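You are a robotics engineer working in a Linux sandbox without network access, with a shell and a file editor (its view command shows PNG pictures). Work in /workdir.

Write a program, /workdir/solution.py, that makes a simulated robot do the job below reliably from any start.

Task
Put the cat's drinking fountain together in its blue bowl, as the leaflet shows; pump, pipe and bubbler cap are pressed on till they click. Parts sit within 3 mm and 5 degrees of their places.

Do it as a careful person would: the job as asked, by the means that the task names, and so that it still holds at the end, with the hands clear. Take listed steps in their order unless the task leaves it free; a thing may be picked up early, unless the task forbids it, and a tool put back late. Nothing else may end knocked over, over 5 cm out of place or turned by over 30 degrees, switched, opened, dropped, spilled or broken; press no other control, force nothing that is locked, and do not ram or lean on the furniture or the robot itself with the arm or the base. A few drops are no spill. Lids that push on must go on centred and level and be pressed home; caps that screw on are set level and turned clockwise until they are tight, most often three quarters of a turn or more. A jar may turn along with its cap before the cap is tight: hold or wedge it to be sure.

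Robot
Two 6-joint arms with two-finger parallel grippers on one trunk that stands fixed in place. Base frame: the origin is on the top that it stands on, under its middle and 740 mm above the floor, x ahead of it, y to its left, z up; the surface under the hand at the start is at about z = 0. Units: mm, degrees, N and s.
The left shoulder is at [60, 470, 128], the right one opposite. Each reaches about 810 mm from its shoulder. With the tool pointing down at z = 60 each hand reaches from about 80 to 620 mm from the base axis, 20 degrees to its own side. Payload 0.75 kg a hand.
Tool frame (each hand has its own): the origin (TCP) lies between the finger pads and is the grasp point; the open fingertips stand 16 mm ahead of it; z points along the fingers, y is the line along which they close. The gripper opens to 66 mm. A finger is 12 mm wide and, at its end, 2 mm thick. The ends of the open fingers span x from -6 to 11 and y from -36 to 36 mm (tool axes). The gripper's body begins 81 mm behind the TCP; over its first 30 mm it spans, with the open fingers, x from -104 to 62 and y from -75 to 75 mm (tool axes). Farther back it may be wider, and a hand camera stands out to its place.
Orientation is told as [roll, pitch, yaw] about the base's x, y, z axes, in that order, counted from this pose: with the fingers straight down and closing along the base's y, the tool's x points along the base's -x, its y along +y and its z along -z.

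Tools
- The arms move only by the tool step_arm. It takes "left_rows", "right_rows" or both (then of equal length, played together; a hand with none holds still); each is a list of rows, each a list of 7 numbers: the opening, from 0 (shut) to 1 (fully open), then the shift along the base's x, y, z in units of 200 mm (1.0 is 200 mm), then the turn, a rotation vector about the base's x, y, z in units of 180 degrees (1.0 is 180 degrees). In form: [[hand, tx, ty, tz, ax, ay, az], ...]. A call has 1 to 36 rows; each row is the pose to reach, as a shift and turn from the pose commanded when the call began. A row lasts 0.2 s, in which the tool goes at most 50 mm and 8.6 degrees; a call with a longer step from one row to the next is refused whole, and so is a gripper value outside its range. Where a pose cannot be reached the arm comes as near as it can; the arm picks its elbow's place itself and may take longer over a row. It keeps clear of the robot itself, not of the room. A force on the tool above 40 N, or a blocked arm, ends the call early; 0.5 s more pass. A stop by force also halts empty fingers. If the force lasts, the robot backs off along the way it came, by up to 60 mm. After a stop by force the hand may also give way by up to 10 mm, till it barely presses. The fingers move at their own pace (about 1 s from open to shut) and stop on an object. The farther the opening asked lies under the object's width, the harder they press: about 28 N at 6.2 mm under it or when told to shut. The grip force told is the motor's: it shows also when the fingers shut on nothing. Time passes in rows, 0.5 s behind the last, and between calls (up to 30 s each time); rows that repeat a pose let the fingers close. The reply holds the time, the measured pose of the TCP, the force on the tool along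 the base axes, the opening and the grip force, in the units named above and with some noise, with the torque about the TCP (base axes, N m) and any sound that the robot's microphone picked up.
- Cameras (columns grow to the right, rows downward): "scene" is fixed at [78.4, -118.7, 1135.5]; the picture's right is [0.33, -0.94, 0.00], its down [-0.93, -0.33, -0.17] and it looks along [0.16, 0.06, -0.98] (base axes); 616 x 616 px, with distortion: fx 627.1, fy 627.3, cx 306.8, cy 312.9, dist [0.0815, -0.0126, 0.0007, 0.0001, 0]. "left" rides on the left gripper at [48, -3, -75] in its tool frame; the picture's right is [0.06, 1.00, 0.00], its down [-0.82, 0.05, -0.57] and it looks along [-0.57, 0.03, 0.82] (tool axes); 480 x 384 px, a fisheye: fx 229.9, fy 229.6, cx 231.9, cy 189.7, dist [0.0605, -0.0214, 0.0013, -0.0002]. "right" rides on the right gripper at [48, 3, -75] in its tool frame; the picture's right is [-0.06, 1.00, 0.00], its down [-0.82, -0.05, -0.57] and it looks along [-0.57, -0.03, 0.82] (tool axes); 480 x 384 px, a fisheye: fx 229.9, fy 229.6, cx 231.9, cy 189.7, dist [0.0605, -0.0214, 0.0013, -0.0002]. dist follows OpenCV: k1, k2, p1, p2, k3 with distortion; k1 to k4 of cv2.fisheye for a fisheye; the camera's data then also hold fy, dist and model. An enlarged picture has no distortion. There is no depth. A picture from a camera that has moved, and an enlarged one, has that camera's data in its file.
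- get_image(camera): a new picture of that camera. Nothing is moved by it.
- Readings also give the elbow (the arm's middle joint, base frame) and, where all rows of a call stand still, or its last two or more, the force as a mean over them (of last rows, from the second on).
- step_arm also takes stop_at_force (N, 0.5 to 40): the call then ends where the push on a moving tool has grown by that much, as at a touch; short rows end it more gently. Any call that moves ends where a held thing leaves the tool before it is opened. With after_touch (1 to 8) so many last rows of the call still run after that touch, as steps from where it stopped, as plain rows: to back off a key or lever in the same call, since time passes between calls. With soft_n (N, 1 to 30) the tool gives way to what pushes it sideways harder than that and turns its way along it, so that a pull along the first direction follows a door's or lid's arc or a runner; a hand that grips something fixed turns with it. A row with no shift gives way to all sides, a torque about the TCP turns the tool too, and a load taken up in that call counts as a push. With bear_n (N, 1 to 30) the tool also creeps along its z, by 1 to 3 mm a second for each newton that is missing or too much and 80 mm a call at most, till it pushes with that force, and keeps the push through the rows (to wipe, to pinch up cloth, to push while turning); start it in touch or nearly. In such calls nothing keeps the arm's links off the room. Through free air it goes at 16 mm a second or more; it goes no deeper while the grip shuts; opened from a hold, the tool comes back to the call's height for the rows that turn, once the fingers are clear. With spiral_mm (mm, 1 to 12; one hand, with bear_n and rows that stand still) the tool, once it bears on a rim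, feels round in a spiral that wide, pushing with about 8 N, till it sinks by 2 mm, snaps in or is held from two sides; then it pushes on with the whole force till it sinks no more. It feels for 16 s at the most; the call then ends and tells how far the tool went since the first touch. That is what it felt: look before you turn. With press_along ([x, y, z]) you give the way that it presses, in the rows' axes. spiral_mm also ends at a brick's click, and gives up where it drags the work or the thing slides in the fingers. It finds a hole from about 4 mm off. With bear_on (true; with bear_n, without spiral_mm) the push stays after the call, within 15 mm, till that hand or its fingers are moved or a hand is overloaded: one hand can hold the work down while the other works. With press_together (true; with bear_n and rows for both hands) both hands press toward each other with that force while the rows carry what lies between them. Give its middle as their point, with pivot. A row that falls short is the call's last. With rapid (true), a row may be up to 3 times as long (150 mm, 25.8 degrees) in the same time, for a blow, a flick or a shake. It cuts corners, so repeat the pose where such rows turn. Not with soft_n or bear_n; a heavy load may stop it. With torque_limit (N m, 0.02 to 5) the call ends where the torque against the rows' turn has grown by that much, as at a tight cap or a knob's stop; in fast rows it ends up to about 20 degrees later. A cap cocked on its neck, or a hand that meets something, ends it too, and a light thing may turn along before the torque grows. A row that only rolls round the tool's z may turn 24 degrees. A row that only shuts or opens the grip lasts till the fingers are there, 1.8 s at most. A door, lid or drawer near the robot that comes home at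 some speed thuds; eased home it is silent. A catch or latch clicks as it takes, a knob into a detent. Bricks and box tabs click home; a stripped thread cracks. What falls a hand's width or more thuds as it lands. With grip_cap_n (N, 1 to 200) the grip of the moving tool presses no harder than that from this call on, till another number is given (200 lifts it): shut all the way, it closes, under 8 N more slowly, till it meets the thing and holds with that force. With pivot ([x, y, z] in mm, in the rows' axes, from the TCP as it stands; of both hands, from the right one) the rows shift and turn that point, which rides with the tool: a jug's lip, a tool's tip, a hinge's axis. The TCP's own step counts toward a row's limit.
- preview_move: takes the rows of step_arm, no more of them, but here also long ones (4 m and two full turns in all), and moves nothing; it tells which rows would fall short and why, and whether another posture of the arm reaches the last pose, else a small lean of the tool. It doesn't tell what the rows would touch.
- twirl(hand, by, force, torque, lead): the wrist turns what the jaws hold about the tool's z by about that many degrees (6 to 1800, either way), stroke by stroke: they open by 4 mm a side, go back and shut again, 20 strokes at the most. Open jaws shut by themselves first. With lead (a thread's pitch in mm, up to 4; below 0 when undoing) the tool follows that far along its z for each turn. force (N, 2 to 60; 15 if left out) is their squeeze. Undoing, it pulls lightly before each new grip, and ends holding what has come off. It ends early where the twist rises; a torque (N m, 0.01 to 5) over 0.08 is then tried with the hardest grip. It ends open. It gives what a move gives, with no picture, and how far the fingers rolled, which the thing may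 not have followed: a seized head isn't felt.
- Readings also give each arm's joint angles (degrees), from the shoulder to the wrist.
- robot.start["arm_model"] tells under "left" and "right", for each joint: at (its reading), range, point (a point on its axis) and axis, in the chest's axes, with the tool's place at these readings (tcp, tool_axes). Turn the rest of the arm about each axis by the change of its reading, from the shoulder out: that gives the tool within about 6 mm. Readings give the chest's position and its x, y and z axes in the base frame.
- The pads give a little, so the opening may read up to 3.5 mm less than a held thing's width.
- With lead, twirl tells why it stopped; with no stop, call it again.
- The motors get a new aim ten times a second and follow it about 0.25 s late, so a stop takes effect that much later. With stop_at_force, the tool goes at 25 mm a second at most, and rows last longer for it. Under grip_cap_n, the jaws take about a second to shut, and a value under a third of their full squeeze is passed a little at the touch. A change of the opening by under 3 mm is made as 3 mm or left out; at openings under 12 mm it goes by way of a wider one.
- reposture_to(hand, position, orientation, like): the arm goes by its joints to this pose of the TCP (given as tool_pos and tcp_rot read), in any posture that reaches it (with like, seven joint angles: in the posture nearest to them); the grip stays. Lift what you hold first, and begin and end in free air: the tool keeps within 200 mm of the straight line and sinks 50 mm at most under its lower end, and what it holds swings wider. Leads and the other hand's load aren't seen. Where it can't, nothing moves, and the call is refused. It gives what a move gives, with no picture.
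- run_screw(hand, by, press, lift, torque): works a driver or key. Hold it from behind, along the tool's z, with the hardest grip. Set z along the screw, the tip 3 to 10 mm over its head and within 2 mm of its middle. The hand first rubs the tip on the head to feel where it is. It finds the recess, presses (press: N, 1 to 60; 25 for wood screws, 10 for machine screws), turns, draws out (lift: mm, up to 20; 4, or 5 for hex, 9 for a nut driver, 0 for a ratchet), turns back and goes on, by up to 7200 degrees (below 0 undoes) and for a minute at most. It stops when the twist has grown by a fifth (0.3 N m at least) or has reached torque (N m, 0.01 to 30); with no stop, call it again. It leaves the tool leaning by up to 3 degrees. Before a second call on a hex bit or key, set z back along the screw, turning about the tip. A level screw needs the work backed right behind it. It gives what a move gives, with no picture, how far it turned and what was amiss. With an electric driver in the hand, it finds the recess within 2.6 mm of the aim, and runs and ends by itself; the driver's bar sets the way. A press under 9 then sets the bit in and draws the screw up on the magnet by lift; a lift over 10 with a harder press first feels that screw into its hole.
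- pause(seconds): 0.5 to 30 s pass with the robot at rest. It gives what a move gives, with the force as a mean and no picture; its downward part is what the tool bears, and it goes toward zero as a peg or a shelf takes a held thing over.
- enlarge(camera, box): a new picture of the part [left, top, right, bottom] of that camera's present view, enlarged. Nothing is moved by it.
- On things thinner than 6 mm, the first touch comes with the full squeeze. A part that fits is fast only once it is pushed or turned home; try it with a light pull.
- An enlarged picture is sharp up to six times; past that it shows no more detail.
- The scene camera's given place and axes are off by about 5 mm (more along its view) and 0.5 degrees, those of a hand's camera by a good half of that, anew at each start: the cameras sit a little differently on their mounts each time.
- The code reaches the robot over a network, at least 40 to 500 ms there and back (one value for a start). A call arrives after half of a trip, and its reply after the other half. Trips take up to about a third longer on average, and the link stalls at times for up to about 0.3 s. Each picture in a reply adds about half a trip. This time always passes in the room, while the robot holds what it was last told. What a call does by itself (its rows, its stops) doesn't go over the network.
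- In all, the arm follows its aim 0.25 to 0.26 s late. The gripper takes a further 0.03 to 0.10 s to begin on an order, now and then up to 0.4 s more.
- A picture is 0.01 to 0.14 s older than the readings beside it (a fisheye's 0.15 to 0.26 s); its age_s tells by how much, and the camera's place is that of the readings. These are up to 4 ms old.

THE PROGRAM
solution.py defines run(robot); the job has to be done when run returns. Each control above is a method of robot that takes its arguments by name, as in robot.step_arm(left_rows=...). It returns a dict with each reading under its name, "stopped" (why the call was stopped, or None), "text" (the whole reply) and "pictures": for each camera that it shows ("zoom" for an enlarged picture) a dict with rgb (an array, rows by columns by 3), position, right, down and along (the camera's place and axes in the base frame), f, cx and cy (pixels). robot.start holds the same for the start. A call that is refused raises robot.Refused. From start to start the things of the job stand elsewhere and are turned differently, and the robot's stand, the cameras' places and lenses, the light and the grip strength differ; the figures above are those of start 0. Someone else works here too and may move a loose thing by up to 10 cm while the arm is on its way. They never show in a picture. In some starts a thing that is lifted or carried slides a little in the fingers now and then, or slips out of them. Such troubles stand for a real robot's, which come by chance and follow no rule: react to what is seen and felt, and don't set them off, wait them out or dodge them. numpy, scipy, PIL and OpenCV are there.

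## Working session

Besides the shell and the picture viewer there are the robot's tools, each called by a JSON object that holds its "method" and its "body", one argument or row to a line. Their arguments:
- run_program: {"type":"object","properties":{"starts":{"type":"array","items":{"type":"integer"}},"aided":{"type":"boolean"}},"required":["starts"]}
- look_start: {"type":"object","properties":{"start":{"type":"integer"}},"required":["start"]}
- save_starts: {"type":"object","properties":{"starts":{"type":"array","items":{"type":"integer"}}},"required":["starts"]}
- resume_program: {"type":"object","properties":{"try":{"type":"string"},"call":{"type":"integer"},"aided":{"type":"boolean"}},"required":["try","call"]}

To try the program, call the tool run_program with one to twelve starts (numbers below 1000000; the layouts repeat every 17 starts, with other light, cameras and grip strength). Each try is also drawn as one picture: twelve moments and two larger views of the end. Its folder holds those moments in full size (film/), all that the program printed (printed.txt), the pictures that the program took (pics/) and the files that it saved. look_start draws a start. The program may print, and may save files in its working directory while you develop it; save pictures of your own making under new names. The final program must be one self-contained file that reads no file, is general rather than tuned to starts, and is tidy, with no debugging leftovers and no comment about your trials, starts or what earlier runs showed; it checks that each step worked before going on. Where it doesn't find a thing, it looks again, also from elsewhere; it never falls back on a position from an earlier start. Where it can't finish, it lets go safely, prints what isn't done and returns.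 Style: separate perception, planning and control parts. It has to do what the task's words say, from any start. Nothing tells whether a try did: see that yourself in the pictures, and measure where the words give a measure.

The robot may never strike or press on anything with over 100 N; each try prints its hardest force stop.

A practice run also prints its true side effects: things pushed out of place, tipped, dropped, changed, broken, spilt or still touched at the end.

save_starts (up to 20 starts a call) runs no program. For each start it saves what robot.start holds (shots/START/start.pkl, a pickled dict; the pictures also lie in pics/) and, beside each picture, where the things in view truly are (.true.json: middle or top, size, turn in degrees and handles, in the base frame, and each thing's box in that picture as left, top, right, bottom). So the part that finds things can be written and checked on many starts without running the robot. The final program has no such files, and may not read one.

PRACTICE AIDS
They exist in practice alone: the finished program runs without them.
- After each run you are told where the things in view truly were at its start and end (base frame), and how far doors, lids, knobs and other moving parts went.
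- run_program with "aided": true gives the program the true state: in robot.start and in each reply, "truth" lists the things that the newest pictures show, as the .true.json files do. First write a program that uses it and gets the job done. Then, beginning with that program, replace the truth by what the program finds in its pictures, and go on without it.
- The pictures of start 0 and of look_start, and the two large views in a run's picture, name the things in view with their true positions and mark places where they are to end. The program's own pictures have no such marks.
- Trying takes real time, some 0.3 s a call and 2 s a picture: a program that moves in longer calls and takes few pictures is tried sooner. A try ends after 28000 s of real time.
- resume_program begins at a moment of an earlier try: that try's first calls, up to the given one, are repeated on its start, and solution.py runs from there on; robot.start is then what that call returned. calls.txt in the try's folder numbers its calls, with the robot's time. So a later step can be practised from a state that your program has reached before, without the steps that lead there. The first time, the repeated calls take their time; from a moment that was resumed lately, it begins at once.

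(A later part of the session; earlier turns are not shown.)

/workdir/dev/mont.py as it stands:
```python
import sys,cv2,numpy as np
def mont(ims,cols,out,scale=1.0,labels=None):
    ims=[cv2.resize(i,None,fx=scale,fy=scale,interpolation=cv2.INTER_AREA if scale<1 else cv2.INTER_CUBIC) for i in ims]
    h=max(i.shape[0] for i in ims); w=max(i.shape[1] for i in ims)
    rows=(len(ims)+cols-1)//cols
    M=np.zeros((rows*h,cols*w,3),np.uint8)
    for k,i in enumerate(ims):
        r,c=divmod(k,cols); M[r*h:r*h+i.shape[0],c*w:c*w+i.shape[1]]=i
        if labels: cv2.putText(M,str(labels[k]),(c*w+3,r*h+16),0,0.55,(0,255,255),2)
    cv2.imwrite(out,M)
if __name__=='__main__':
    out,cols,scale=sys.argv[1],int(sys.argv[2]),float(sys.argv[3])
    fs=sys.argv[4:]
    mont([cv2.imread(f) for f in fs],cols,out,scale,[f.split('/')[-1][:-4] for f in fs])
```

```bash
cd /workdir && cat src/l_scout.py src/e_world.py; cat dev/t9.py; ls runs/021_start1606; cat runs/021_start1606/printed.txt | tail -20
```

```text
# ======================================================================================
# Looking about: using the hands' cameras to keep the world up to date.
# ======================================================================================

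# Places of the left hand over the table (x, y, heading, lean); the right hand's are their mirror images.
LOOKOUTS = (((330, 170, -10, -8), (170, 200, 10, -10), (450, 400, 0, 0)),
            ((230, 130, -65, -8), (400, 240, -55, 0), (400, 260, 45, 0), (290, 400, -20, -15)))
LOOKOUT_HEIGHT = 310.0
# Shares of a thing's edges that must show: if it was just seen there, if it is expected, if not, and to look no more.
GLIMPSED, FOUND, RECOGNISED, CLEAR = 0.28, 0.38, 0.5, 0.62


class Scout:
    """Finds the things, and checks on them from close by."""

    def __init__(self, world, arms, kinds):
        self.world, self.arms, self.needed = world, arms, Counter(kinds)
        self.fountain = Thing("bowl", pose())
        self.oriented = set()

    def missing(self):
        loads = [arm.load for arm in self.arms.values() if arm.load]
        return self.needed - Counter(thing.kind for thing in self.world.things + loads)

    def known(self, kind):
        return [thing for thing in self.world.things if thing.kind == kind]

    def other(self, arm):
        return next(other for other in self.arms.values() if other is not arm)

    def fit(self, view, thing, tries=200):
        """The thing's edges fitted to a view, near where it is expected."""
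        screens = [(other.model, other.pose) for other in self.world.things if other is not thing]
        screens += [(arm.load.model, arm.tool @ arm.load.pose) for arm in self.arms.values()
                    if arm.load and arm.load.model is not thing.model]
        fit = fit_model([view], thing.model, thing.pose, self.world.expected_spread(view, thing), screens, tries)
        snap(view, [(thing.model, fit.pose)], screens)  # dev
        trace("fit", thing.kind, "%.2f" % fit.support, fit.count, difference(fit.pose, thing.pose), fit.pose[:3, 3])  # dev
        return fit

    def observe(self, view, thing):
        """Corrects the world by a view of a known thing, and tells whether the thing was there."""
        fit = self.fit(view, thing)
        return fit.support > FOUND and self.world.update(view, thing, fit)

    def observe_again(self, view, thing, enough=FOUND):
        """Like observe, for a thing that may have been pushed since it was last seen."""
        for shift, turn, needed in ((1.5, 2, enough), (8, 8, RECOGNISED)):
            self.world.doubt(thing, thing.play(shift, turn))
            fit = self.fit(view, thing)
            if fit.support > needed and self.world.update(view, thing, fit):
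                return True
        return False

    def check_load(self, arm, view):
        """Measures how the held part sits in the fingers. Tells whether that could be made out."""
        load, hold = arm.load, HOLDS[arm.load.kind]
        screens = [(thing.model, thing.pose) for thing in self.world.things if thing is self.fountain]

        def fit_at(place, shift, turn, squeeze=hold.pinch, tries=150):
            model = Pinched(SHAPES[load.kind], unit(place[1, :3] * [1, 1, 0]), squeeze) if hold.soft else load.model
            rows = np.kron(np.eye(2), place[:3, :3].T) @ carried(place[:3, 3] - PINCH_POINT[:3, 3])
            rows = rows * [shift, 0.3 + shift / 2, shift, 0.8 + turn / 2, turn, 0.8 + turn / 2]
            return fit_model([view], model, view.tool @ place, rows @ rows.T, screens, tries)

        fit, wider = fit_at(load.pose, 0.8, 1.6), [fit_at(load.pose, 4, 6)]
        if fit.count < 60:
            return True
        if max(fit.support, wider[0].support) < RECOGNISED and not hold.soft:
            wider += [fit_at(PINCH_POINT @ pose(rotation=rot_y(pivot)) @ inverse(PINCH_POINT) @ load.pose, 3, 4)
                      for pivot in range(-40, 41, 8)]
        best = max(wider, key=lambda option: option.support * (option.count > fit.count / 2))
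        if best.support > max(fit.support + 0.08, FOUND * (not hold.soft)):
            fit = best
        if hold.soft:
            fits = [fit_at(inverse(view.tool) @ fit.pose, 1.5, 1.6, share * hold.pinch, tries=30)
                    for share in (0.35, 0.7, 1.0, 1.25, 1.5)]
            trace("squeeze", ["%.2f" % f.support for f in fits])  # dev
            fit = max(fits, key=lambda option: option.support)
        snap(view, [(load.model, fit.pose)], screens)  # dev
        trace("load", load.kind, "%.2f %.2f" % (fit.support, best.support), len(wider), fit.count, difference(fit.pose, view.tool @ load.pose), arm.gap)  # dev
        if hold.soft and fit.support < 0.2:
            arm.drop_load()
        if not hold.soft and fit.support < FOUND:
            return False
        load.pose = inverse(view.tool) @ fit.pose
        return True

    def watch_load(self, view, arm):
        """Corrects the holding arm's errors by the other hand's view of its load."""
        thing = Thing(arm.load.kind, arm.tool @ arm.load.pose, arm.load.model)
        self.world.add(thing, [0.3, 0.3, 0.3, 0.4, 0.4, 1.0], holder=arm)
        self.observe(view, thing)
        self.world.remove(thing)

    def locate(self, view, shape, groups):
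        """Finds a part in the fountain near one of the poses; later groups serve only while nothing is clear.

        The very first pose is the one to be expected. Returns the part's pose in the fountain, or None.
        """
        fountain, part, best, score = self.fountain, Model([(shape, pose())]), None, FOUND + 0.07
        for rank, group in enumerate(groups):
            for index, (place, spread) in enumerate(group):
                fit = fit_model([view], part, fountain.pose @ place, spread, [(fountain.model, fountain.pose)], 250)
                place = inverse(fountain.pose) @ fit.pose
                trace("     locate", rank, index, "%.2f" % fit.support, fit.count, six_of(place))  # dev
                twin = any(body is shape and np.linalg.norm((at - place)[:3, 3]) < 10
                           for body, at in fountain.model.bodies)
                if fit.count > 30 and not twin and fit.support > score:
                    best, score = place, fit.support + 0.06 * (rank == index == 0)
            if score > CLEAR:
                break
        if best is not None: snap(view, [(part, fountain.pose @ best)], [(fountain.model, fountain.pose)])  # dev
        trace("inspect %.2f" % score, rank, None if best is None else six_of(best))  # dev
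        return best

    def identify(self, arm, guesses):
        """Takes a closer look at a blob. Returns the view, the best guess and its fit."""
        view = arm.look(np.vstack([thing.corners for thing in guesses]))
        fits = []
        for thing in guesses:
            self.world.add_sighted(thing, view)
            fits.append(self.fit(view, thing, tries=150))
            self.world.remove(thing)
        return (view, *max(zip(guesses, fits), key=lambda pair: pair[1].support))

    def discover(self, arm, overview, wanted, known):
        """Looks through the overview's blobs for wanted kinds of things; yields view, thing and fit for each."""
        tried = set()
        while True:
            free = overview.open_table(self.world, known)
            blob = next((blob for blob in overview.blobs(free) if blob.tobytes() not in tried), None)
            if blob is None:
                return
            tried.add(blob.tobytes())
            guesses = overview.guesses(blob, free, self.fountain.model)
            if any(thing.kind in wanted() for thing in guesses):
                view, thing, fit = self.identify(arm, guesses)
                if fit.support > RECOGNISED and thing.kind in wanted():
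                    yield view, thing, fit

    def take_in(self, view, thing, fit):
        if thing.kind == "bowl":
            if self.fountain in self.world.things:
                return self.world.update(view, self.fountain, fit)
            self.fountain.pose, thing = thing.pose, self.fountain
        self.world.add_sighted(thing, view)
        taken = self.world.update(view, thing, fit)
        trace("FOUND", thing.kind, taken, thing.pose[:3, 3])  # dev
        if not taken:
            self.world.remove(thing)
        return taken

    def recheck(self, overview):
        """Drops the things that don't show where they should. Returns those of them that may be there after all."""
        doubtful = []
        for thing in list(self.world.things):
            in_sight = overview.at(overview.view.clear, thing.corners).mean()
            if in_sight > 0.7 and not self.observe(overview.view, thing):
                self.world.remove(thing)
                if in_sight < 1 or overview.not_wood[overview.view.cover(thing.corners)].mean() > 0.3:
                    doubtful.append(thing)
        return doubtful

    def examine(self, arm, overviews):
        """Brings the world in line with what the hand sees from where it is."""
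        overview = Overview(arm.look())
        if arm not in self.oriented:
            if not any(self.take_in(*found) for found in self.discover(arm, overview, lambda: ["bowl"], [])):
                return
            self.oriented.add(arm)
        self.world.place_view(overview.view)
        doubtful = self.recheck(overview)
        if overviews is not None:
            overviews.append(overview)
            for earlier in overviews:
                self.world.place_view(earlier.view)
            self.world.leaflet = find_leaflet(overviews)
            trace("leaflet", None if self.world.leaflet is None else six_of(self.world.leaflet))  # dev
        for found in self.discover(arm, overview, self.missing, self.world.things):
            self.take_in(*found)
            self.world.place_view(overview.view)
        for thing in doubtful:
            gaps = [np.linalg.norm(other.corners.mean(0) - thing.corners.mean(0)) for other in self.world.things]
            if self.missing()[thing.kind] and min(gaps, default=np.inf) > 30:
                self.world.add_resting(thing)

    def lookouts(self, spot):
        """Arms with free hands, and poses for them: first over the spot, if there is one, then all about."""
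        arms = [arm for arm in self.arms.values() if not arm.load]
        if spot is not None:
            arms.sort(key=lambda arm: np.linalg.norm(arm.link.shoulder - spot))
            for slant, arm in product((8, 30), arms):
                yield arm, viewpoint(self.world, arm.side, spot * [1, 1, 0], 340, slant)
        for group, arm in product(LOOKOUTS * 2, arms):
            sign = np.sign(arm.link.shoulder[1])
            for x, y, heading, lean in group:
                yield arm, pose([x, y * sign, LOOKOUT_HEIGHT], tool_rotation(heading * sign, lean))

    def search(self, kind=None, spot=None):
        """Looks about till a part of the kind is known; with no kind, till the leaflet and all parts are."""
        overviews = None if kind else []
        for arm, tool in self.lookouts(spot):
            if tool is None:
                continue
            self.other(arm).park()
            arm.travel(tool)
            self.examine(arm, overviews)
            if self.known(kind) if kind else len(overviews) >= 5 and not self.missing():
                return


# ======================================================================================
# Perception: where the things are, and how far the arms' readings are off.
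# ======================================================================================

SIDES = ("left", "right")


def is_lying(place):
    return bool(abs(place[2, 2]) < 0.5)


class Thing:
    """A part, or an assembly of parts, at a pose in the base frame."""

    def __init__(self, kind, place, model=None):
        self.kind, self.pose = kind, place
        self.model = model or Model([(SHAPES[kind], pose())])

    @property
    def corners(self):
        return self.model.corners(self.pose)

    @property
    def has_pockets(self):
        shapes = [shape for shape, _ in self.model.bodies]
        return SHAPES["tray"] in shapes and SHAPES["dish"] not in shapes

    def play(self, shift, turn):
        """Deviations for the thing sliding and turning on the table, as far as a turn would show."""
        return np.array([shift, shift, 0, 0, 0, turn * (self.has_pockets or is_lying(self.pose))])


class World:
    """One Kalman filter over the things' poses and both arms' reading errors.

    An arm's errors are offsets and sag in its joints, offsets of its stand and of its hand,
    and a small remainder that belongs to the present posture alone.
    """

    REMAINDER = np.array([0.4, 0.4, 0.5, 0.15, 0.15, 0.1])
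    ARM_SPREAD = np.r_[REMAINDER, [1.5] * 6, [0.5, 0.5, 2.0, 2.0], [2.0, 2.0, 1.5, 0.3, 0.3], [1.0] * 3, [0.3] * 3]
    TABLE_PLAY = np.array([0, 0, 0.3, 0.2, 0.2, 0.01])

    def __init__(self, links):
        self.links, self.things = links, []
        count = len(self.ARM_SPREAD)
        self.span = {side: slice(i * count, (i + 1) * count) for i, side in enumerate(SIDES)}
        self.errors = {side: np.zeros(count) for side in SIDES}
        self.covariance = np.diag(np.tile(self.ARM_SPREAD, 2) ** 2)
        self.leaflet, self.blocked = None, {side: [] for side in SIDES}

    def effects(self, side, q):
        """The shift and turn of the tool for a unit of each of the arm's errors."""
        link = self.links[side]
        tool, joints = link.forward(q), link.jacobian(q)
        return np.hstack([np.eye(6), joints, (joints * link.loads(q))[:, 1:5],
                          carried(tool[:3, 3] - link.shoulder)[:, :5], np.kron(np.eye(2), tool[:3, :3])])

    def tool(self, side, q):
        """Where the tool truly is at these joint readings."""
        return nudged(self.links[side].forward(q), self.effects(side, q) @ self.errors[side])

    def joints(self, side, tool):
        """The joint readings that truly bring the tool to a pose, or None."""
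        q = self.links[side].solve(tool)
        for _ in range(2):
            if q is not None:
                q = self.links[side].solve(nudged(tool, -self.effects(side, q) @ self.errors[side]))
        return q

    def moved(self, side, change):
        """Lets go of the remainder as the posture changes."""
        keep = np.exp(-np.abs(change).max() / 25)
        index = np.arange(6) + self.span[side].start
        self.errors[side][:6] *= keep
        self.covariance[index] *= keep
        self.covariance[:, index] *= keep
        self.covariance[index, index] += (1 - keep ** 2) * self.REMAINDER ** 2

    def index(self, thing):
        return np.arange(6) + 2 * len(self.ARM_SPREAD) + 6 * self.things.index(thing)

    def add(self, thing, spread, holder=None):
        """Takes in a thing; if its pose is reckoned from a holding arm, it shares that arm's errors."""
        rows = np.zeros((6, len(self.covariance)))
        if holder:
            lever = thing.pose[:3, 3] - holder.tool[:3, 3]
            rows[:, self.span[holder.side]] = carried(lever) @ self.effects(holder.side, holder.q)
        link = self.covariance @ rows.T
        self.covariance = np.block([[self.covariance, link], [link.T, rows @ link + np.diag(np.square(spread))]])
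        self.things.append(thing)

    def add_resting(self, thing):
        """Takes in a thing that rests on the table, about at its pose."""
        self.add(thing, thing.play(4, 5) + self.TABLE_PLAY)

    def remove(self, thing):
        index = self.index(thing)
        self.covariance = np.delete(np.delete(self.covariance, index, 0), index, 1)
        self.things.remove(thing)

    def doubt(self, thing, spread):
        """Allows for the thing having moved by about this much."""
        index = self.index(thing)
        self.covariance[index, index] += np.square(spread)

    def sensitivity(self, view, thing):
        """How the thing's pose, as seen in a hand's view and in its own axes, hangs on the state."""
        rows = np.zeros((6, len(self.covariance)))
        rows[:, self.index(thing)] = np.eye(6)
        lever = thing.pose[:3, 3] - view.tool[:3, 3]
        rows[:, self.span[view.side]] = -carried(lever) @ self.effects(view.side, view.q)
        return np.kron(np.eye(2), thing.pose[:3, :3].T) @ rows

    def expected_spread(self, view, thing):
        rows = self.sensitivity(view, thing)
        return rows @ self.covariance @ rows.T + fit_bias(view, thing.model, thing.pose)

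    def update(self, view, thing, fit, gate=30.0):
        """Takes in a fit of the thing to the view, unless it is too unlikely."""
        rows = self.sensitivity(view, thing)
        spread = self.expected_spread(view, thing)
        damping = np.linalg.inv(np.eye(6) + fit.information @ spread)
        push = damping @ (fit.information @ six_of(inverse(thing.pose) @ fit.pose) + fit.pull)
        if push @ spread @ push > gate:
            return False
        link = self.covariance @ rows.T
        change = link @ push
        self.covariance -= link @ damping @ fit.information @ link.T
        self.covariance = (self.covariance + self.covariance.T) / 2
        for side in SIDES:
            self.errors[side] += change[self.span[side]]
        for other in self.things:
            other.pose = nudged(other.pose, change[self.index(other)])
        self.place_view(view)
        return True

    def add_sighted(self, thing, view):
        """Takes in a thing that rests on the table, of which the view tells the direction alone."""
        self.add(thing, thing.play(60, 7) + self.TABLE_PLAY)
        ray = unit(apply(inverse(thing.pose), view.pose[:3, 3]))
        across = block_diag((np.eye(3) - np.outer(ray, ray)) / 3.0 ** 2, np.zeros((3, 3)))
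        self.update(view, thing, Fit(thing.pose, across, np.zeros(6), 1.0, 0))

    def place_view(self, view):
        """Gives a hand camera's view the pose that suits the present estimate."""
        view.tool = self.tool(view.side, view.q)
        view.pose = view.tool @ view.mount


def fit_bias(view, model, place):
    """The covariance of what a fit gets wrong however many edges it finds: above all, the range."""
    ray = apply(inverse(place), view.pose[:3, 3])
    distance, radius = np.linalg.norm(ray), max(shape.radius for shape, _ in model.bodies)
    blur = 0.1 + 0.25 * distance / view.focal[0]
    return block_diag(np.outer(ray, ray) * (blur / radius) ** 2 + np.eye(3) * blur ** 2,
                      np.eye(3) * np.degrees(blur / radius) ** 2)
from lib import *
import time
def world_of(i):
    st=pickle.load(open(f'../shots/{i}/start.pkl','rb'))
    w=World({s:Linkage(st['arm_model'][s],np.array(st['chest position'])) for s in SIDES})
    for t in truth_all(i):
        if short(t)=='leaflet':
            R=rot_z(t['yaw']+90); w.leaflet=pose([*t['centre'][:2],0]-R[:,0]*96.5,R)
        else: w.add(Thing(short(t),true_pose(t)),np.ones(6))
    return w
def gap(w,th):
    c=th.corners+UP; return Space(w,'left',th).clearance(c,np.zeros(len(c)),True)
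def desc(g): return '%s%d:%.0f'%(g.side[0],round(angle_between(g.grip[:3,2],-UP)),g.cost)
if __name__=='__main__':
  rng=np.random.default_rng(int(sys.argv[1])); move=float(sys.argv[2])
  for i in range(17):
    w=world_of(i); B=[t for t in w.things if t.kind=='bowl'][0]; out=[]; t0=time.time(); pk=list(POCKET_PLACES)
    for st in STEPS:
        th=[t for t in w.things if t.kind==st.kind]
        if not th: out.append(st.kind+' -'); continue
        th=th[0]; p0=th.pose
        for _ in range(50*(move>0)):
            th.pose=shifted(p0,unit([*rng.normal(size=2),0])*rng.uniform(0.4,1)*move)
            inside=any(np.linalg.norm(th.corners.mean(0)[:2]-o.pose[:2,3])<SHAPES[o.kind].radius for o in w.things if o is not th)
            if gap(w,th)>15 and not inside and 60<th.pose[0,3]<640: break
            th.pose=p0
        places=[pose(p+UP*st.height) for p in (pk if st.kind=='pod' else [0])]; T=[B.pose@p for p in places]
        t1=time.time(); g,direct=plan_fetch(w,[th],T,st.rise)
        if not direct:
            out.append('%s %s gap%.0f %s (%.0fs)'%(st.kind,th.pose[:2,3].round(),gap(w,th),'NONE' if g is None else 'detour '+desc(g)+' up'*(not is_lying(g.target)),time.time()-t1))
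        elif g.cost>6: out.append(st.kind+' '+desc(g))
        w.remove(th); j=0
        if st.kind=='pod':
            j=np.argmin([np.linalg.norm(p[:3,3]-g.target[:3,3]) for p in T]) if g else 0; pk.pop(j)
        B.model.bodies.append((SHAPES[st.kind],places[j]))
    out and print(i,' | '.join(out),'%.0fs'%(time.time()-t0),'' if w.leaflet is not None else 'noleaf',flush=True)
calls.txt
film
film.png
log.pkl
pics
printed.txt
snap
solution.py
trace.txt
Looking again: the pipe is not where it was.
Stopping: the pipe cannot be taken up as it lies. Not done: pipe, tray, pod, pod, pod, dish, ring, cup, cap.
```

View /workdir/runs/021_start1606/film.png

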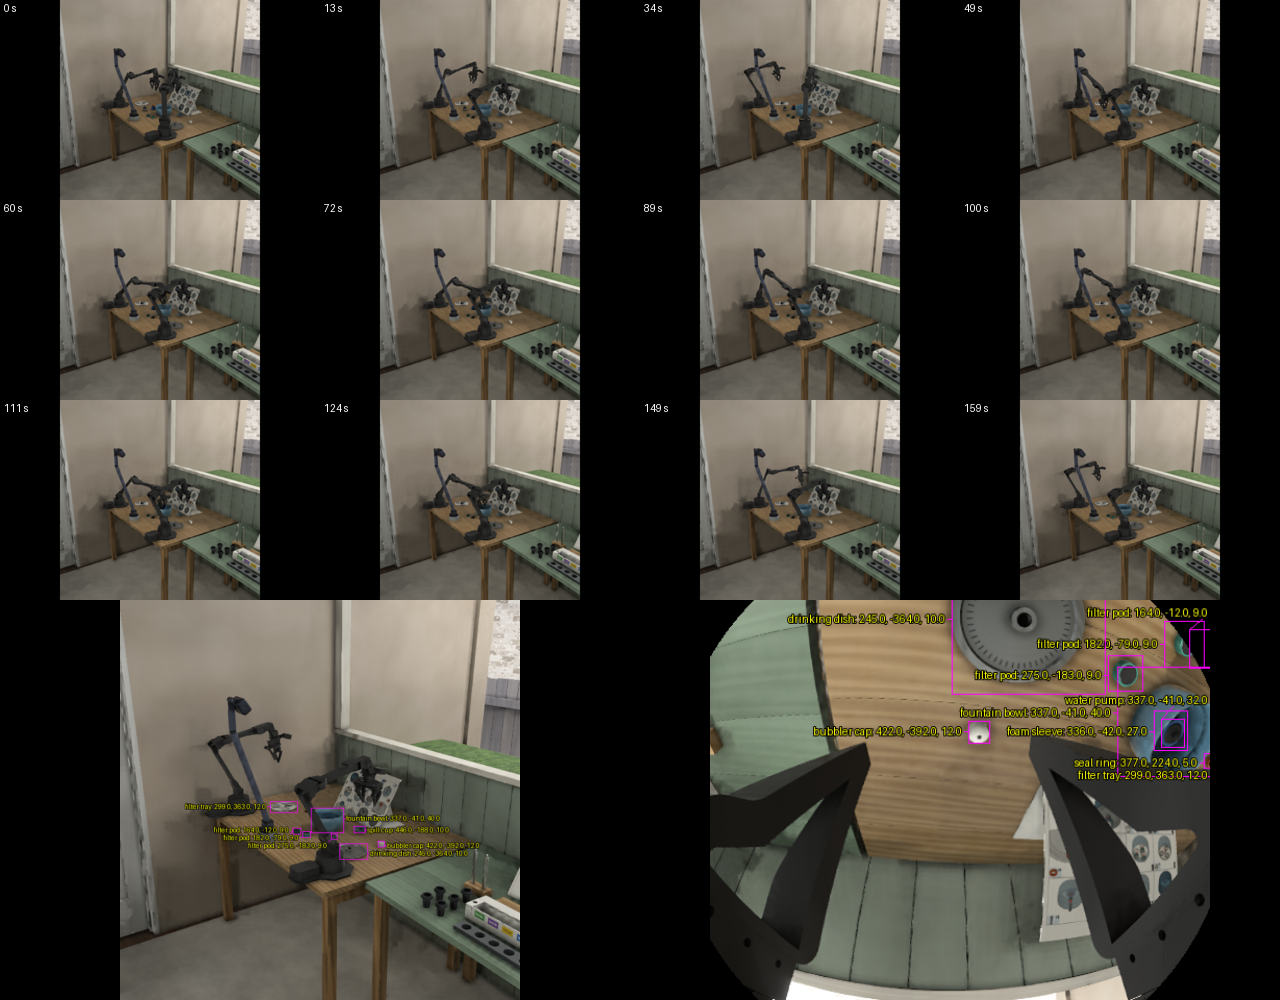

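```bash
cd /workdir && tail -30 runs/021_start1606/trace.txt | cut -c1-200; cat src/d_hand.py src/b_shapes.py; cat dev/lib.py
```

```text
squeeze ['0.83', '0.78', '0.71', '0.67', '0.61']
   #73 load sleeve 0.83 0.69 1 217 [-0.9  0.8  4.   3.2  2.5 -0.1] 56.8
   #74 fit bowl 0.67 566 [ 0.4  0.3 -0.5 -0.  -0.1  0. ] [339.6 -38.7  -0.3]
aligned [-0.1  0.1 -0.6 -0.7 -0.2 -0.5]
   truth [('bowl', [337.0, -41.0, 40.0], 0, [0.0, 80.0]), ('sleeve', [338.0, -42.0, 60.0], 0, [46.0, 73.0])]
squeeze ['0.75', '0.71', '0.66', '0.60', '0.56']
   #75 load sleeve 0.75 0.67 1 333 [-0.1  0.7  0.5  1.1  0.6 -0.3] 56.8
entered [ 0.4 -1.7 -2.1 -2.6 -1.1 -0.1] [-0.2, -0.9, 2.1] 56.8
tamped [ 0.1 -0.9  0.4 -1.4 -0.6 -0.6] 49.8 [0.1, -0.5, 1.4]
tamped [ 0.7  0.4 -2.6 -1.5 -0.8 -0. ] 49.8 [-0.7, 1.6, 5.7]
travel left 2 [-0.3  0.7 -3.   0.2  0.3 -0.1]
   #76 fit bowl 0.62 932 [-0.2  0.7  0.4  0.1 -0.1 -0. ] [339.3 -38.    0.6]
     locate 0 0 0.87 154 [ -0.6  -0.2  14.6   0.   -0.3 -15. ]
     locate 0 1 0.87 154 [ -0.6  -0.2  14.6  -0.   -0.3 -15. ]
     locate 0 2 0.45 194 [ -0.5  -0.7  38.3   1.1  -1.9 -15. ]
   #77 inspect 0.93 0 [ -0.6  -0.2  14.6   0.   -0.3 -15. ]
   truth [('bowl', [337.0, -41.0, 40.0], 0, [0.0, 80.0]), ('sleeve', [336.0, -42.0, 27.0], 0, [14.0, 40.0])]
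===== pipe left -63 1.2 131.6
travel left 4 [ 1.4  0.6 -0.7  0.1  0.1  0.1]
travel left 4 [ 2.   1.6  2.9 -0.3 -0.   0.2]
travel left 4 [ 1.2  0.1  3.2  0.1 -0.2  0.1]
   #78 fit pipe 0.09 377 [-5.8  2.9  2.6 -0.4  0.1 -1.6] [576.7 216.7  14.8]
   #79 fit pipe 0.08 384 [-6.1  7.2  2.8 -0.3 -0.1  0.7] [576.3 221.   15. ]
MISHAP ('the pipe is not where it was', array([582.43, 213.79,  12.22]))
travel left 2 [ 0.4 -1.8  1.  -0.1 -0.3 -0.1]
   #80 fit cup 0.56 83 [-1.2 -3.1 -3.9  0.5 -0.1 -0.1] [ 450.2 -186.5   -4. ]
   #81 fit pipe 0.74 303 [-0.3 -0.4  1.8  0.   0.5 -2.7] [678.4 193.3  14.1]
   #82 fit pipe 0.46 315 [-0.4  5.5  3.9 -0.1 -1.4 -3.1] [591.6 203.4  16.1]
FOUND pipe True [679.9 192.9  12.2]
travel left 2 [ 0.   2.5 -1.5  0.3  0.2  0.5]


# ======================================================================================
# The robot's build: fingers, hand camera and the arm's kinematics.
# ======================================================================================

FULL_OPENING = 66.0
FINGERTIP = 16.0
PINCH_POINT = pose([2.5, 0, 14])
UPPER_ARM_BEND = 11.225
CAMERA_PLACE = np.array([48.0, 0.0, -75.0])
SIGHT_ANGLE = 14.0  # from the tool's axis to the middle of what the camera sees past the fingers


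class Fingers:
    """The two fingers in the tool's frame, at a given opening."""

    EDGES = np.array([[(9.2, 0.8, 12.2), (16.1, 15.3, -21.9)],
                      [(1.1, -0.1, 16.2), (-3.1, 0.1, 15.0)],
                      [(-2.9, 0.15, 14.1), (-16.1, 3.8, -23.3)]])
    BLOCKS = ([(8.5, -0.3, 16.5), (8.5, 2, 16.5), (-3.5, -0.3, 16.5), (-3.5, 2, 16.5),
               (21, 6, -40), (21, 24, -40), (-32, 7.5, -58), (-32, 28, -58)],
              [(23, 6.5, -33), (23, 27, -33), (27, 7, -44), (27, 29, -44),
               (20, 7, -85), (20, 34, -85), (-32, 8, -60), (-32, 8, -85), (-32, 34, -85), (-32, 30, -58)])

    def __init__(self, gap):
        self.gap = gap

    def both(self, points):
        one = np.asarray(points, float) + [0, self.gap / 2, 0]
        return one, one * [1, -1, 1]

    def outline(self, eye, focal):
        points, tangents = [], []
        for a, b in np.concatenate(self.both(self.EDGES)):
            count = int(np.linalg.norm(b - a) * 0.7) + 4
            points.append(np.linspace(a, b, count))
            tangents.append(np.tile(unit(b - a), (count, 1)))
        return np.vstack(points), np.vstack(tangents), np.ones(sum(map(len, points)))

    def blank(self, view, mount):
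        """Marks the part of a hand camera's view that the gripper fills."""
        mask = np.zeros_like(view.clear)
        for block in self.BLOCKS:
            for corners in self.both(block):
                t = np.linspace(0, 1, 9)[:, None, None, None]
                points = apply(inverse(mount), (corners[:, None] * t + corners * (1 - t)).reshape(-1, 3))
                points = points[points[:, 2] > 0.35 * np.linalg.norm(points, axis=1)]
                cv2.fillConvexPoly(mask, cv2.convexHull(view.pixels(points).round().astype(np.int32)), 1)
        if view.fisheye:
            mask[-45:] = 1
        view.clear[cv2.dilate(mask, np.ones((5, 5), np.uint8)) > 0] = 0


class Linkage:
    """One arm's kinematics. Joint angles are counted alike for both arms."""

    def __init__(self, model, chest):
        points = np.array(model["point"]) + chest
        self.shoulder = points[1]
        self.upper, self.fore = np.linalg.norm(points[3] - points[1]), np.linalg.norm(points[5] - points[3])
        self.hand = np.linalg.norm(model["tcp"] + chest - points[5])
        sense = np.sign(model["axis"][0][2])
        self.sense = np.array([sense, 1, 1, sense, 1, sense])
        self.limits = np.delete(np.array(model["range"], float), 2, 0)

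    def frames(self, q):
        """The tool's pose, a point on each joint's axis, and the axes."""
        base = rot_z(q[0])
        elbow = self.shoulder + (base @ rot_y(q[1] + UPPER_ARM_BEND))[:, 2] * self.upper
        fore = base @ rot_y(q[1] + q[2])
        wrist = elbow + fore[:, 2] * self.fore
        rolled = fore @ rot_z(q[3])
        hand = rolled @ rot_y(q[4]) @ rot_z(q[5])
        return (pose(wrist + hand[:, 2] * self.hand, hand),
                np.array([self.shoulder, self.shoulder, elbow, wrist, wrist, wrist]),
                np.array([UP, base[:, 1], base[:, 1], fore[:, 2], rolled[:, 1], hand[:, 2]]))

    def forward(self, q):
        return self.frames(q)[0]

    def jacobian(self, q):
        """The tool's shift (mm) and turn (degrees) for a degree of each joint."""
        tool, points, axes = self.frames(q)
        return np.vstack([np.radians(np.cross(axes, tool[:3, 3] - points)).T, axes.T])

    def solve(self, tool):
        """The elbow-up joint angles for a pose of the tool, or None beyond the arm's length."""
        wrist = tool[:3, 3] - tool[:3, 2] * self.hand - self.shoulder
        d = np.linalg.norm(wrist)
        if not 30 < d < self.upper + self.fore - 0.01:
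            return None
        heading, slope = bearing(wrist), np.degrees(np.arctan2(np.hypot(wrist[0], wrist[1]), wrist[2]))
        inner = np.degrees(np.arccos((self.upper ** 2 + d * d - self.fore ** 2) / (2 * self.upper * d)))
        outer = np.degrees(np.arccos((self.fore ** 2 + d * d - self.upper ** 2) / (2 * self.fore * d)))
        m = (rot_z(heading) @ rot_y(slope + outer)).T @ tool[:3, :3]
        return np.array([heading, slope - inner - UPPER_ARM_BEND, inner + outer + UPPER_ARM_BEND,
                         bearing(m[:, 2]), angle_between(m[:, 2], UP), bearing([-m[2, 0], m[2, 1]])])

    def loads(self, q):
        """The arm's own weight on each joint, in the hand's weight times a metre."""
        tool, points, axes = self.frames(q)
        masses = ((points[2], 0.39, 2), (points[3], 0.26, 3), (tool[:3, 3] - 100 * tool[:3, 2], 1.0, 6))
        return sum(mass * (np.cross(UP, place - points) * axes).sum(1) * (np.arange(6) < joints)
                   for place, mass, joints in masses) / 1000


# ======================================================================================
# The parts: bodies of revolution, standing on z = 0 as they are to be fitted.
# ======================================================================================

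class Shape:
    """A cross-section of (radius, height, weight) corners, anticlockwise, and painted circles.

    The weight tells how well a corner shows where it does not lie on the outline.
    """

    def __init__(self, section, marks=(), fittings=()):
        section = np.array(section, float)
        self.start, self.end = section[:, :2], np.roll(section[:, :2], -1, 0)
        faces = (self.end - self.start)[:, ::-1] * [1, -1]
        self.edges = [(*corner, np.array([faces[i - 1], faces[i]])) for i, corner in enumerate(section) if corner[0]]
        self.edges += [(*mark, np.zeros((2, 2))) for mark in marks]
        self.fittings = fittings
        self.radius, self.height = section[:, 0].max(), section[:, 1].max()

    def outline(self, eye, spacing):
        """Points, tangents and weights along the edges and the outline seen from the eye."""
        points, tangents, weights = [], [], []
        for radius, height, weight, faces in self.edges:
            ring = circle(radius, height, int(np.clip(2 * np.pi * radius / spacing, 14, 150)))
            sight = np.stack([ring[:, :2] @ eye[:2] / radius - radius, eye[2] - ring[:, 2]], 1)
            weight = np.where((sight @ faces.T).prod(1) < 0, max(weight, 1.0), weight)
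            ring = ring[weight > 0]
            points.append(ring)
            tangents.append(unit(ring[:, [1, 0, 2]] * [-1, 1, 0]))
            weights.append(weight[weight > 0])
        reach, facing = np.hypot(eye[0], eye[1]) + 1e-9, np.arctan2(eye[1], eye[0])
        for (r0, z0), (r1, z1) in zip(self.start, self.end):
            if z1 - z0 < 2.6 or r0 == 0:
                continue
            cosine = (r0 + (r1 - r0) / (z1 - z0) * (eye[2] - z0)) / reach
            if abs(cosine) >= 1:
                continue
            count = max(1, int((z1 - z0) / spacing))
            t = (np.arange(count)[:, None] + 0.5) / count
            for a in facing + np.arccos(cosine) * np.array([1, -1]):
                foot = np.array([r0 * np.cos(a), r0 * np.sin(a), z0])
                span = np.array([r1 * np.cos(a), r1 * np.sin(a), z1]) - foot
                points.append(foot + t * span)
                tangents.append(np.tile(unit(span), (count, 1)))
                weights.append(np.ones(count))
        for shape, place in self.fittings:
            p, t, w = shape.outline(eye - place, spacing)
            points.append(p + place)
            tangents.append(t)
            weights.append(w)
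        return np.vstack(points), np.vstack(tangents), np.concatenate(weights)

    def hides(self, points, eye):
        """Which of the points this body hides from the eye."""
        ray = unit(eye - points)
        hidden = np.zeros(len(points), bool)
        middle = UP * self.height / 2 - points
        miss = np.linalg.norm(np.cross(middle, ray), axis=1)
        near = miss < np.hypot(self.radius, self.height / 2)
        p, d = points[near, None, :], ray[near, None, :]
        (r0, z0), (r1, z1) = self.start.T, self.end.T
        flat = z0 == z1
        slope = (r1 - r0) / np.where(flat, 1, z1 - z0)
        base, growth = r0 + slope * (p[..., 2] - z0), slope * d[..., 2]
        a = d[..., 0] ** 2 + d[..., 1] ** 2 - growth ** 2
        b = p[..., 0] * d[..., 0] + p[..., 1] * d[..., 1] - base * growth
        c = p[..., 0] ** 2 + p[..., 1] ** 2 - base ** 2
        limit = np.linalg.norm(eye - p, axis=-1)
        with np.errstate(all="ignore"):
            t = (z0 - p[..., 2]) / d[..., 2]
            r = np.hypot(p[..., 0] + t * d[..., 0], p[..., 1] + t * d[..., 1])
            hit = flat & (t > 0.3) & (t < limit) & ((r - r0) * (r - r1) < 0)
            root = np.sqrt(b * b - a * c)
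            for t in ((-b + root) / a, (-b - root) / a):
                z = p[..., 2] + t * d[..., 2]
                hit |= ~flat & (t > 0.3) & (t < limit) & ((z - z0) * (z - z1) < 0)
        hidden[near] = hit.any(1)
        for shape, place in self.fittings:
            hidden |= shape.hides(points - place, eye - place)
        return hidden

    def distance(self, points):
        """How far the points are outside the body; negative inside."""
        flat = np.stack([np.hypot(points[:, 0], points[:, 1]), points[:, 2]], 1)[:, None] - self.start
        side = self.end - self.start
        t = np.clip((flat * side).sum(2) / (side * side).sum(1), 0, 1)
        distance = np.linalg.norm(flat - t[..., None] * side, axis=2).min(1)
        level = (flat[..., 1] < 0) != (flat[..., 1] < side[:, 1])
        beyond = (flat[..., 0] * side[:, 1] - flat[..., 1] * side[:, 0]) * side[:, 1] < 0
        distance *= 1 - (level & beyond).sum(1) % 2 * 2
        for shape, place in self.fittings:
            distance = np.minimum(distance, shape.distance(points - place))
        return distance


POCKET_CIRCLE, TRAY_FLOOR = 47.0, 3.0
POCKET = Shape([(23.8, 3, 0.4), (23.8, 9, 1), (22.0, 9, 0.7), (20.8, 7.8, 0.2), (20.8, 3.3, 0.4)])
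POCKET_PLACES = circle(POCKET_CIRCLE, 0, 3)
SHAPES = {
    "bowl": Shape([(0, 0, 0), (80, 0, 0), (82.4, 4, 0), (87.4, 78, 0), (86.8, 80, 0), (83.7, 80, 0.4),
                   (81.6, 50, 0.7), (75.1, 50, 0.8), (74.1, 8, 0.5), (26.5, 8, 0.3), (26.5, 13.8, 1),
                   (23.9, 13.6, 0.8), (22.6, 12.2, 0), (22.6, 8, 0.1), (0, 8, 0)]),
    "pump": Shape([(0, 0, 0), (20.7, 0, 0), (22, 1.3, 1), (22, 32.4, 1), (20.5, 34, 0.5), (6, 34, 0.3),
                   (6, 46, 0.4), (4.8, 48, 0.4), (0, 48, 0)], marks=[(22.2, 12, 1), (22.2, 24, 1)]),
    "sleeve": Shape([(22.9, 1.5, 0.5), (24.2, 0, 0), (29.5, 0, 1), (29.5, 26, 1), (22.9, 26, 1)]),
    "pipe": Shape([(7.4, 0, 0.7), (12, 0, 1), (12, 6, 1), (9, 6, 0.5), (9, 88.1, 0.5), (7.8, 90, 0.6),
                   (6.2, 90, 1), (6.2, 1.2, 0)]),
    "tray": Shape([(9.7, 1.7, 0.7), (11.2, 0, 0), (78, 0, 0), (79.5, 1.4, 0.7), (79.5, 8, 1), (76.5, 8, 1),
                   (76.5, 3, 0.3), (15, 3, 0.5), (15, 24, 1), (9.7, 24, 1)],
                  fittings=[(POCKET, place) for place in POCKET_PLACES]),
    "pod": Shape([(0, 0, 0), (19, 0, 0), (20, 1, 1), (20, 16, 1), (19, 17, 0.4), (0, 17, 0)],
                 marks=[(16.5, 17.05, 1.5)]),
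    "dish": Shape([(9.7, 1.7, 0.7), (11.2, 0, 0), (78, 0, 0), (82, 5, 0), (89, 5, 0), (89, 8, 0.7), (78.3, 8, 1),
                   (75.5, 3, 0.5), (16, 3, 0.7), (16, 20, 1), (9.7, 20, 1.5)]),
    "ring": Shape([(9.4, 1.2, 0.5), (10.8, 0, 0), (14.8, 0, 0), (16, 1.2, 1), (16, 8.8, 0.1), (14.8, 10, 0.3),
                   (10.8, 10, 0.3), (9.4, 8.8, 0.5)]),
    "cup": Shape([(9.7, 1.6, 0.7), (11.2, 0, 0), (20, 0, 0), (21, 1.4, 0.3), (29, 10, 1), (29, 20, 1), (26, 20, 1),
                  (26, 10, 0.6), (20, 4, 0.6), (9.7, 4, 1)]),
    "cap": Shape([(9.3, 0, 0), (16, 0, 1), (16, 15, 0.2), (12.2, 20, 0), (7, 22.3, 0), (3.5, 23, 1.5),
                  (0, 23, 0), (0, 14, 0), (9.3, 14, 0)]),
}
import glob as _g
for _f in sorted(_g.glob('/workdir/src/[a-z]_*.py')): exec(compile("\n".join("" if l.endswith("# final") else l for l in open(_f).read().split("\n")),_f,"exec"))
import pickle, json, sys
from mont import mont
from base import read_log, Log, plots
np.set_printoptions(linewidth=200,suppress=True,precision=2)
def draw(view,items,scale=2,crop=None,screens=()):
    im=cv2.resize(np.clip(view.rgb[...,::-1]*min(3,230/np.percentile(view.rgb,99)),0,255).astype(np.uint8),None,fx=scale,fy=scale,interpolation=cv2.INTER_CUBIC)
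    pts=[]
    for k,(model,place) in enumerate(items):
        pr=EdgeProbe(view,model,place,3,[it for j,it in enumerate(items) if j!=k and isinstance(it[0],Model)]+list(screens))
        if not pr.count: continue
        b,t=pr.attraction(0.7); b=b[:,len(pr.offsets)//2]; pts.append(pr.pixels)
        for (u,v),w in zip(pr.pixels,b):
            cv2.circle(im,(int(((u+.5)*scale-.5)*16),int(((v+.5)*scale-.5)*16)),14,(0,255,0) if w>0.35 else (0,0,255),-1,cv2.LINE_AA,4)
    if crop and pts:
        p=np.vstack(pts); c=(p.min(0)+p.max(0))/2*scale; h=np.ptp(p,axis=0).max()*scale*0.55+8
        im=cv2.resize(cv2.getRectSubPix(im,(int(2*h),int(2*h)),tuple(map(float,c))),(crop,crop),interpolation=cv2.INTER_AREA)
    return im
def short(t): return t['name'].split()[-1]
def true_pose(t):
    n=short(t); c=np.array(t['centre'],float)
    if n=='pipe':
        R=rot_z(t['yaw'])@rot_y(t['tilt']); return pose([c[0],c[1],10.4]-R[:,2]*45,R)
    return pose([c[0],c[1],0],rot_z(t['yaw']))
def read_pose(r,s): return pose(r[s+'_tool_pos'],Rotation.from_euler('xyz',r[s+'_tcp_rot'],degrees=True).as_matrix()@TOOL_DOWN)
def truth_all(i):
    o={}
    for c in('scene','left','right'):
        for t in json.load(open(f'/workdir/shots/{i}/pics/000_{c}.true.json'))['things']:
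            if short(t) in SHAPES or short(t)=='leaflet': o[(short(t),tuple(t['centre']))]=dict(t,yaw=t['yaw']+30*(short(t)=='tray'))
    return list(o.values())
def trace(*a): pass
def snap(*a): pass
def truth(*a): pass
def extra(*a): pass
```

```bash
cd /workdir && grep -n "leaflet" runs/021_start1606/trace.txt | cut -c1-200; grep -n "FOUND" runs/021_start1606/trace.txt | cut -c1-120; cat src/f_find.py | sed -n 1,155p; grep -n "def fixed_columns" -A8 src/*.py
```

```text
7:leaflet [513.8 -43.8  -0.    0.    0.   -3.3]
41:leaflet [513.1 -40.3  -0.    0.    0.   -1.5]
44:leaflet [512.8 -36.5  -0.    0.    0.   -2.6]
57:leaflet [523.2 -32.   -0.    0.    0.   -0.2]
80:leaflet [521.9 -33.3   0.    0.    0.    0. ]
5:FOUND bowl True [336.8 -46.7  -0. ]
15:FOUND tray True [292.8 359.1  -0. ]
18:FOUND sleeve True [317.  125.3   0. ]
21:FOUND pump True [213.6 151.   -0. ]
23:FOUND pod True [159.2 -16.   -0. ]
25:FOUND pod True [176.8 -83.7  -0. ]
28:FOUND pipe True [578.9 204.2  12.2]
30:FOUND ring True [371.8 221.2   0. ]
32:FOUND pod True [ 271.6 -187.    -0. ]
66:FOUND dish True [ 254.7 -363.5   -0. ]
70:FOUND cup True [ 452.6 -184.4    0. ]
72:FOUND cap True [ 432.  -389.4   -0. ]
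169:FOUND pipe True [679.9 192.9  12.2]


# ======================================================================================
# Perception: finding the leaflet and the loose parts on the table.
# ======================================================================================

TABLE = ((-20.0, -620.0), (730.0, 620.0))
LEAFLET_WIDTH, LEAFLET_HEIGHT, LEAFLET_DEPTH, LEAFLET_LEAN = 420.0, 265.0, 193.0, 27.0
TRUNK = (((0, 0), 52, 45), ((0, 0), 38, 100), ((-20, 0), 42, 700))
ARM_STAND = ((105, 22), (70, 170))

# Blueness, greenness and lightness beside the table's wood, and how much each may vary.
COLOURS = {"bowl": ((0.85, 0.05, -0.4), (0.15, 0.05, 0.3)), "pump": ((0.47, -0.03, -0.75), (0.07, 0.05, 0.2)),
           "sleeve": ((0.95, -0.04, -0.5), (0.14, 0.04, 0.25)), "pipe": ((0.45, -0.04, 0.05), (0.06, 0.03, 0.22)),
           "tray": ((0.41, -0.03, 0.3), (0.06, 0.03, 0.22)), "pod": ((0.55, 0.18, -0.5), (0.08, 0.045, 0.25)),
           "dish": ((0.48, -0.03, 0.05), (0.06, 0.03, 0.3)), "ring": ((-0.45, -0.07, -0.35), (0.15, 0.05, 0.3)),
           "cup": ((0.67, 0.01, -0.3), (0.12, 0.05, 0.28)), "cap": ((0.41, -0.03, 0.35), (0.06, 0.03, 0.22))}


def fixed_columns(world):
    """The trunk and the arms' stands, as (centre, radius, height)."""
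    return [*TRUNK, *((link.shoulder[:2], *size) for link in world.links.values() for size in ARM_STAND)]


def sheet_points(across, up):
    """Points of the leaflet's leaning sheet; its origin is the middle of its front edge."""
    across, up = np.broadcast_arrays(np.asarray(across, float), np.asarray(up, float))
    return np.stack([up * np.tan(np.radians(LEAFLET_LEAN)), across, up], -1).reshape(-1, 3)


def grown(mask, pixels):
    return cv2.dilate(mask.astype(np.uint8), cv2.getStructuringElement(cv2.MORPH_ELLIPSE, (2 * pixels + 1,) * 2)) > 0


class Overview:
    """A wide view of the table, with its colours told apart from the wood."""

    def __init__(self, view):
        self.view = view
        ground = view.ground(np.indices(view.size[::-1])[::-1].transpose(1, 2, 0), 0)[..., :2]
        self.table = (view.clear > 0) & (ground > TABLE[0]).all(2) & (ground < TABLE[1]).all(2)
        colour = np.log(cv2.GaussianBlur(view.rgb, (0, 0), 0.7) + 10)
        blue = colour[..., 2] - colour[..., 0]
        colour -= np.median(colour[self.table & (blue <= np.percentile(blue[self.table], 40))], 0)
        self.tints = colour @ np.array([[-1, -0.5, 1 / 3], [0, 1, 1 / 3], [1, -0.5, 1 / 3]])
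        self.not_wood = np.abs(self.tints[..., 0] - 0.03) > 0.25

    def at(self, image, points):
        """The image's values where the points show, and 0 where they don't."""
        pixels = self.view.project(points)
        shown = self.view.shows(pixels)
        u, v = np.moveaxis(pixels.round().astype(int), -1, 0) * shown
        return image[v, u] * shown

    def open_table(self, world, things):
        """The mask of the table where neither the robot, the leaflet nor one of these things hides it."""
        hidden = np.zeros_like(self.table)
        for centre, radius, height in fixed_columns(world):
            hidden |= self.view.cover(np.vstack([circle(radius, z, 24, centre) for z in (0, min(height, 170))]))
        for thing in things:
            hidden |= self.view.cover(thing.corners)
        if world.leaflet is not None:
            sheet = sheet_points(np.linspace(-0.5, 0.5, 12)[:, None] * LEAFLET_WIDTH, np.linspace(0, LEAFLET_HEIGHT, 8))
            foot = sheet * [LEAFLET_DEPTH / sheet[:, 0].max(), 1, 0]
            hidden |= grown(self.view.cover(apply(world.leaflet, np.vstack([sheet, foot]))), 2)
        return self.table & ~grown(hidden, 2)

    def blobs(self, free):
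        """Masks of the patches that are not wood, the largest first."""
        patches = ndimage.binary_opening(ndimage.binary_closing(self.not_wood & free) & free, np.ones((2, 2)))
        labels, _ = ndimage.label(ndimage.binary_fill_holes(patches) & free)
        sizes = np.bincount(labels.ravel())[1:]
        return [labels == index + 1 for index in np.argsort(-sizes) if sizes[index] >= 60]

    def mismatch(self, blob, kind):
        """How far the blob's colour is from that of a kind of part, in squared deviations."""
        blue, green, light = self.tints[blob & self.not_wood].T
        mean, spread = COLOURS[kind]
        return (((np.array([np.median(blue), np.percentile(green, 85), np.median(light)]) - mean) / spread) ** 2).sum()

    def overlay(self, blob, free, model, stance):
        """Slides a part's silhouette over the blob: its best pose, and how well the two then overlap."""
        middle = model.corners(stance).mean(0)
        place = shifted(stance, self.view.ground(np.argwhere(blob).mean(0)[::-1], middle[2]) - middle)
        votes = np.where(blob, 1.0, -1.0 * free).astype(np.float32)
        for _ in range(2):
            outline = self.view.cover(model.corners(place))
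            if not outline.any():
                return place, 0.0
            window = ndimage.find_objects(outline.astype(int))[0]
            reach = int(np.sqrt(outline.sum()) / 2) + 2
            around = np.pad(votes, reach)[tuple(slice(part.start, part.stop + 2 * reach) for part in window)]
            scores = cv2.matchTemplate(around, outline[window].astype(np.float32), cv2.TM_CCORR)
            middle = model.corners(place).mean(0)
            pixel = self.view.project(middle) + cv2.minMaxLoc(scores)[3] - reach
            place = shifted(place, self.view.ground(pixel, middle[2]) - middle)
        corners = model.corners(place)
        outline = self.view.cover(corners)
        in_sight = min((outline & free).sum() / max(outline.sum(), 1), self.at(self.view.clear, corners).mean() + 0.15)
        return place, (outline & blob).sum() / (outline & free | blob).sum() * min(1, in_sight / 0.7)

    def guesses(self, blob, free, fountain):
        """The things, each at a pose, that the blob may be by its colour and outline."""
        spots = self.view.ground(np.argwhere(blob)[:, ::-1], 10)[:, :2]
        heading = bearing(np.linalg.eigh(np.cov(spots.T))[1][:, 1])
        filled = len(fountain.bodies) > 1
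        options = [Thing("bowl", pose(), fountain)] if filled else []
        options += [Thing(kind, stance) for kind in COLOURS for stance in stances(kind, heading)
                    if self.mismatch(blob, kind) < 14 and not (filled and kind == "bowl")]
        things = []
        for option in options:
            place, overlap = self.overlay(blob, free, option.model, option.pose)
            if overlap > 0.55:
                spins = range(0, 360 if option.kind == "bowl" else 120, 20) if option.has_pockets else [0]
                things += [Thing(option.kind, spun(place, spin), option.model) for spin in spins]
        return things


def lying(kind, heading):
    """The pose of a part that lies on its side, with its axis toward the heading."""
    shape = SHAPES[kind]
    slopes = np.arange(80, 100, 0.1)
    drops = np.array([(shape.start @ [np.sin(slope), -np.cos(slope)]).max() for slope in np.radians(slopes)])
    best = np.argmin(drops + np.cos(np.radians(slopes)) * shape.height / 2)
    return pose(UP * drops[best], rot_z(heading) @ rot_y(slopes[best]))


def stances(kind, heading):
    """The poses in which a part may rest on the table, when its outline is longest toward the heading."""
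    if kind == "pipe":
        return [lying(kind, heading), lying(kind, heading + 180), pose()]
    return [pose()]


def find_leaflet(overviews):
    """The leaflet's pose that best parts white paper from wood along its front and sides, or None."""
    half = LEAFLET_WIDTH / 2
    along, rising = np.linspace(-half + 8, half - 8, 15), np.linspace(8, 110, 6)
    sides = np.array([[-1], [1]])
    maps = [(overview, np.where(overview.not_wood, np.clip(overview.tints[..., 2] * 2 + 1.2, -1, 1), -1.0),
             np.where(overview.not_wood, -1.0, 1.0)) for overview in overviews]
    best, steps = np.array([480.0, 0.0, 0.0]), np.array([20.0, 20.0, 6.0])
    for counts, margin in (((12, 20, 7), 18), ((3, 3, 3), 9), ((3, 3, 3), 5), ((3, 3, 3), 4)):
        inside = np.vstack([sheet_points(along, margin), sheet_points(sides * (half - margin), rising)])
        outside = np.vstack([sheet_points(along, 0) - [margin, 0, 0], sheet_points(sides * (half + margin), rising)])
        options = best + steps * np.array(list(product(*(range(-count, count + 1) for count in counts))))
        turns = Rotation.from_euler("z", options[:, 2:], degrees=True).as_matrix()
        scores = np.zeros((len(options), len(inside)))
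        for overview, paper, wood in maps:
            on, off = (overview.at(image, points @ turns.transpose(0, 2, 1) + options[:, None] * [1, 1, 0])
                       for image, points in ((paper, inside), (wood, outside)))
            scores += np.where(on * off == 0, 0, np.minimum(on, off) + 0.5 * (on + off)) / 2
        scores = np.clip(scores, -2, 2).mean(1)
        best, steps = options[scores.argmax()], steps / 2.5
    return pose(best * [1, 1, 0], rot_z(best[2])) if scores.max() > 0.4 else None
src/f_find.py:20:def fixed_columns(world):
src/f_find.py-21-    """The trunk and the arms' stands, as (centre, radius, height)."""
src/f_find.py-22-    return [*TRUNK, *((link.shoulder[:2], *size) for link in world.links.values() for size in ARM_STAND)]
src/f_find.py-23-
src/f_find.py-24-
src/f_find.py-25-def sheet_points(across, up):
src/f_find.py-26-    """Points of the leaflet's leaning sheet; its origin is the middle of its front edge."""
src/f_find.py-27-    across, up = np.broadcast_arrays(np.asarray(across, float), np.asarray(up, float))
src/f_find.py-28-    return np.stack([up * np.tan(np.radians(LEAFLET_LEAN)), across, up], -1).reshape(-1, 3)
```

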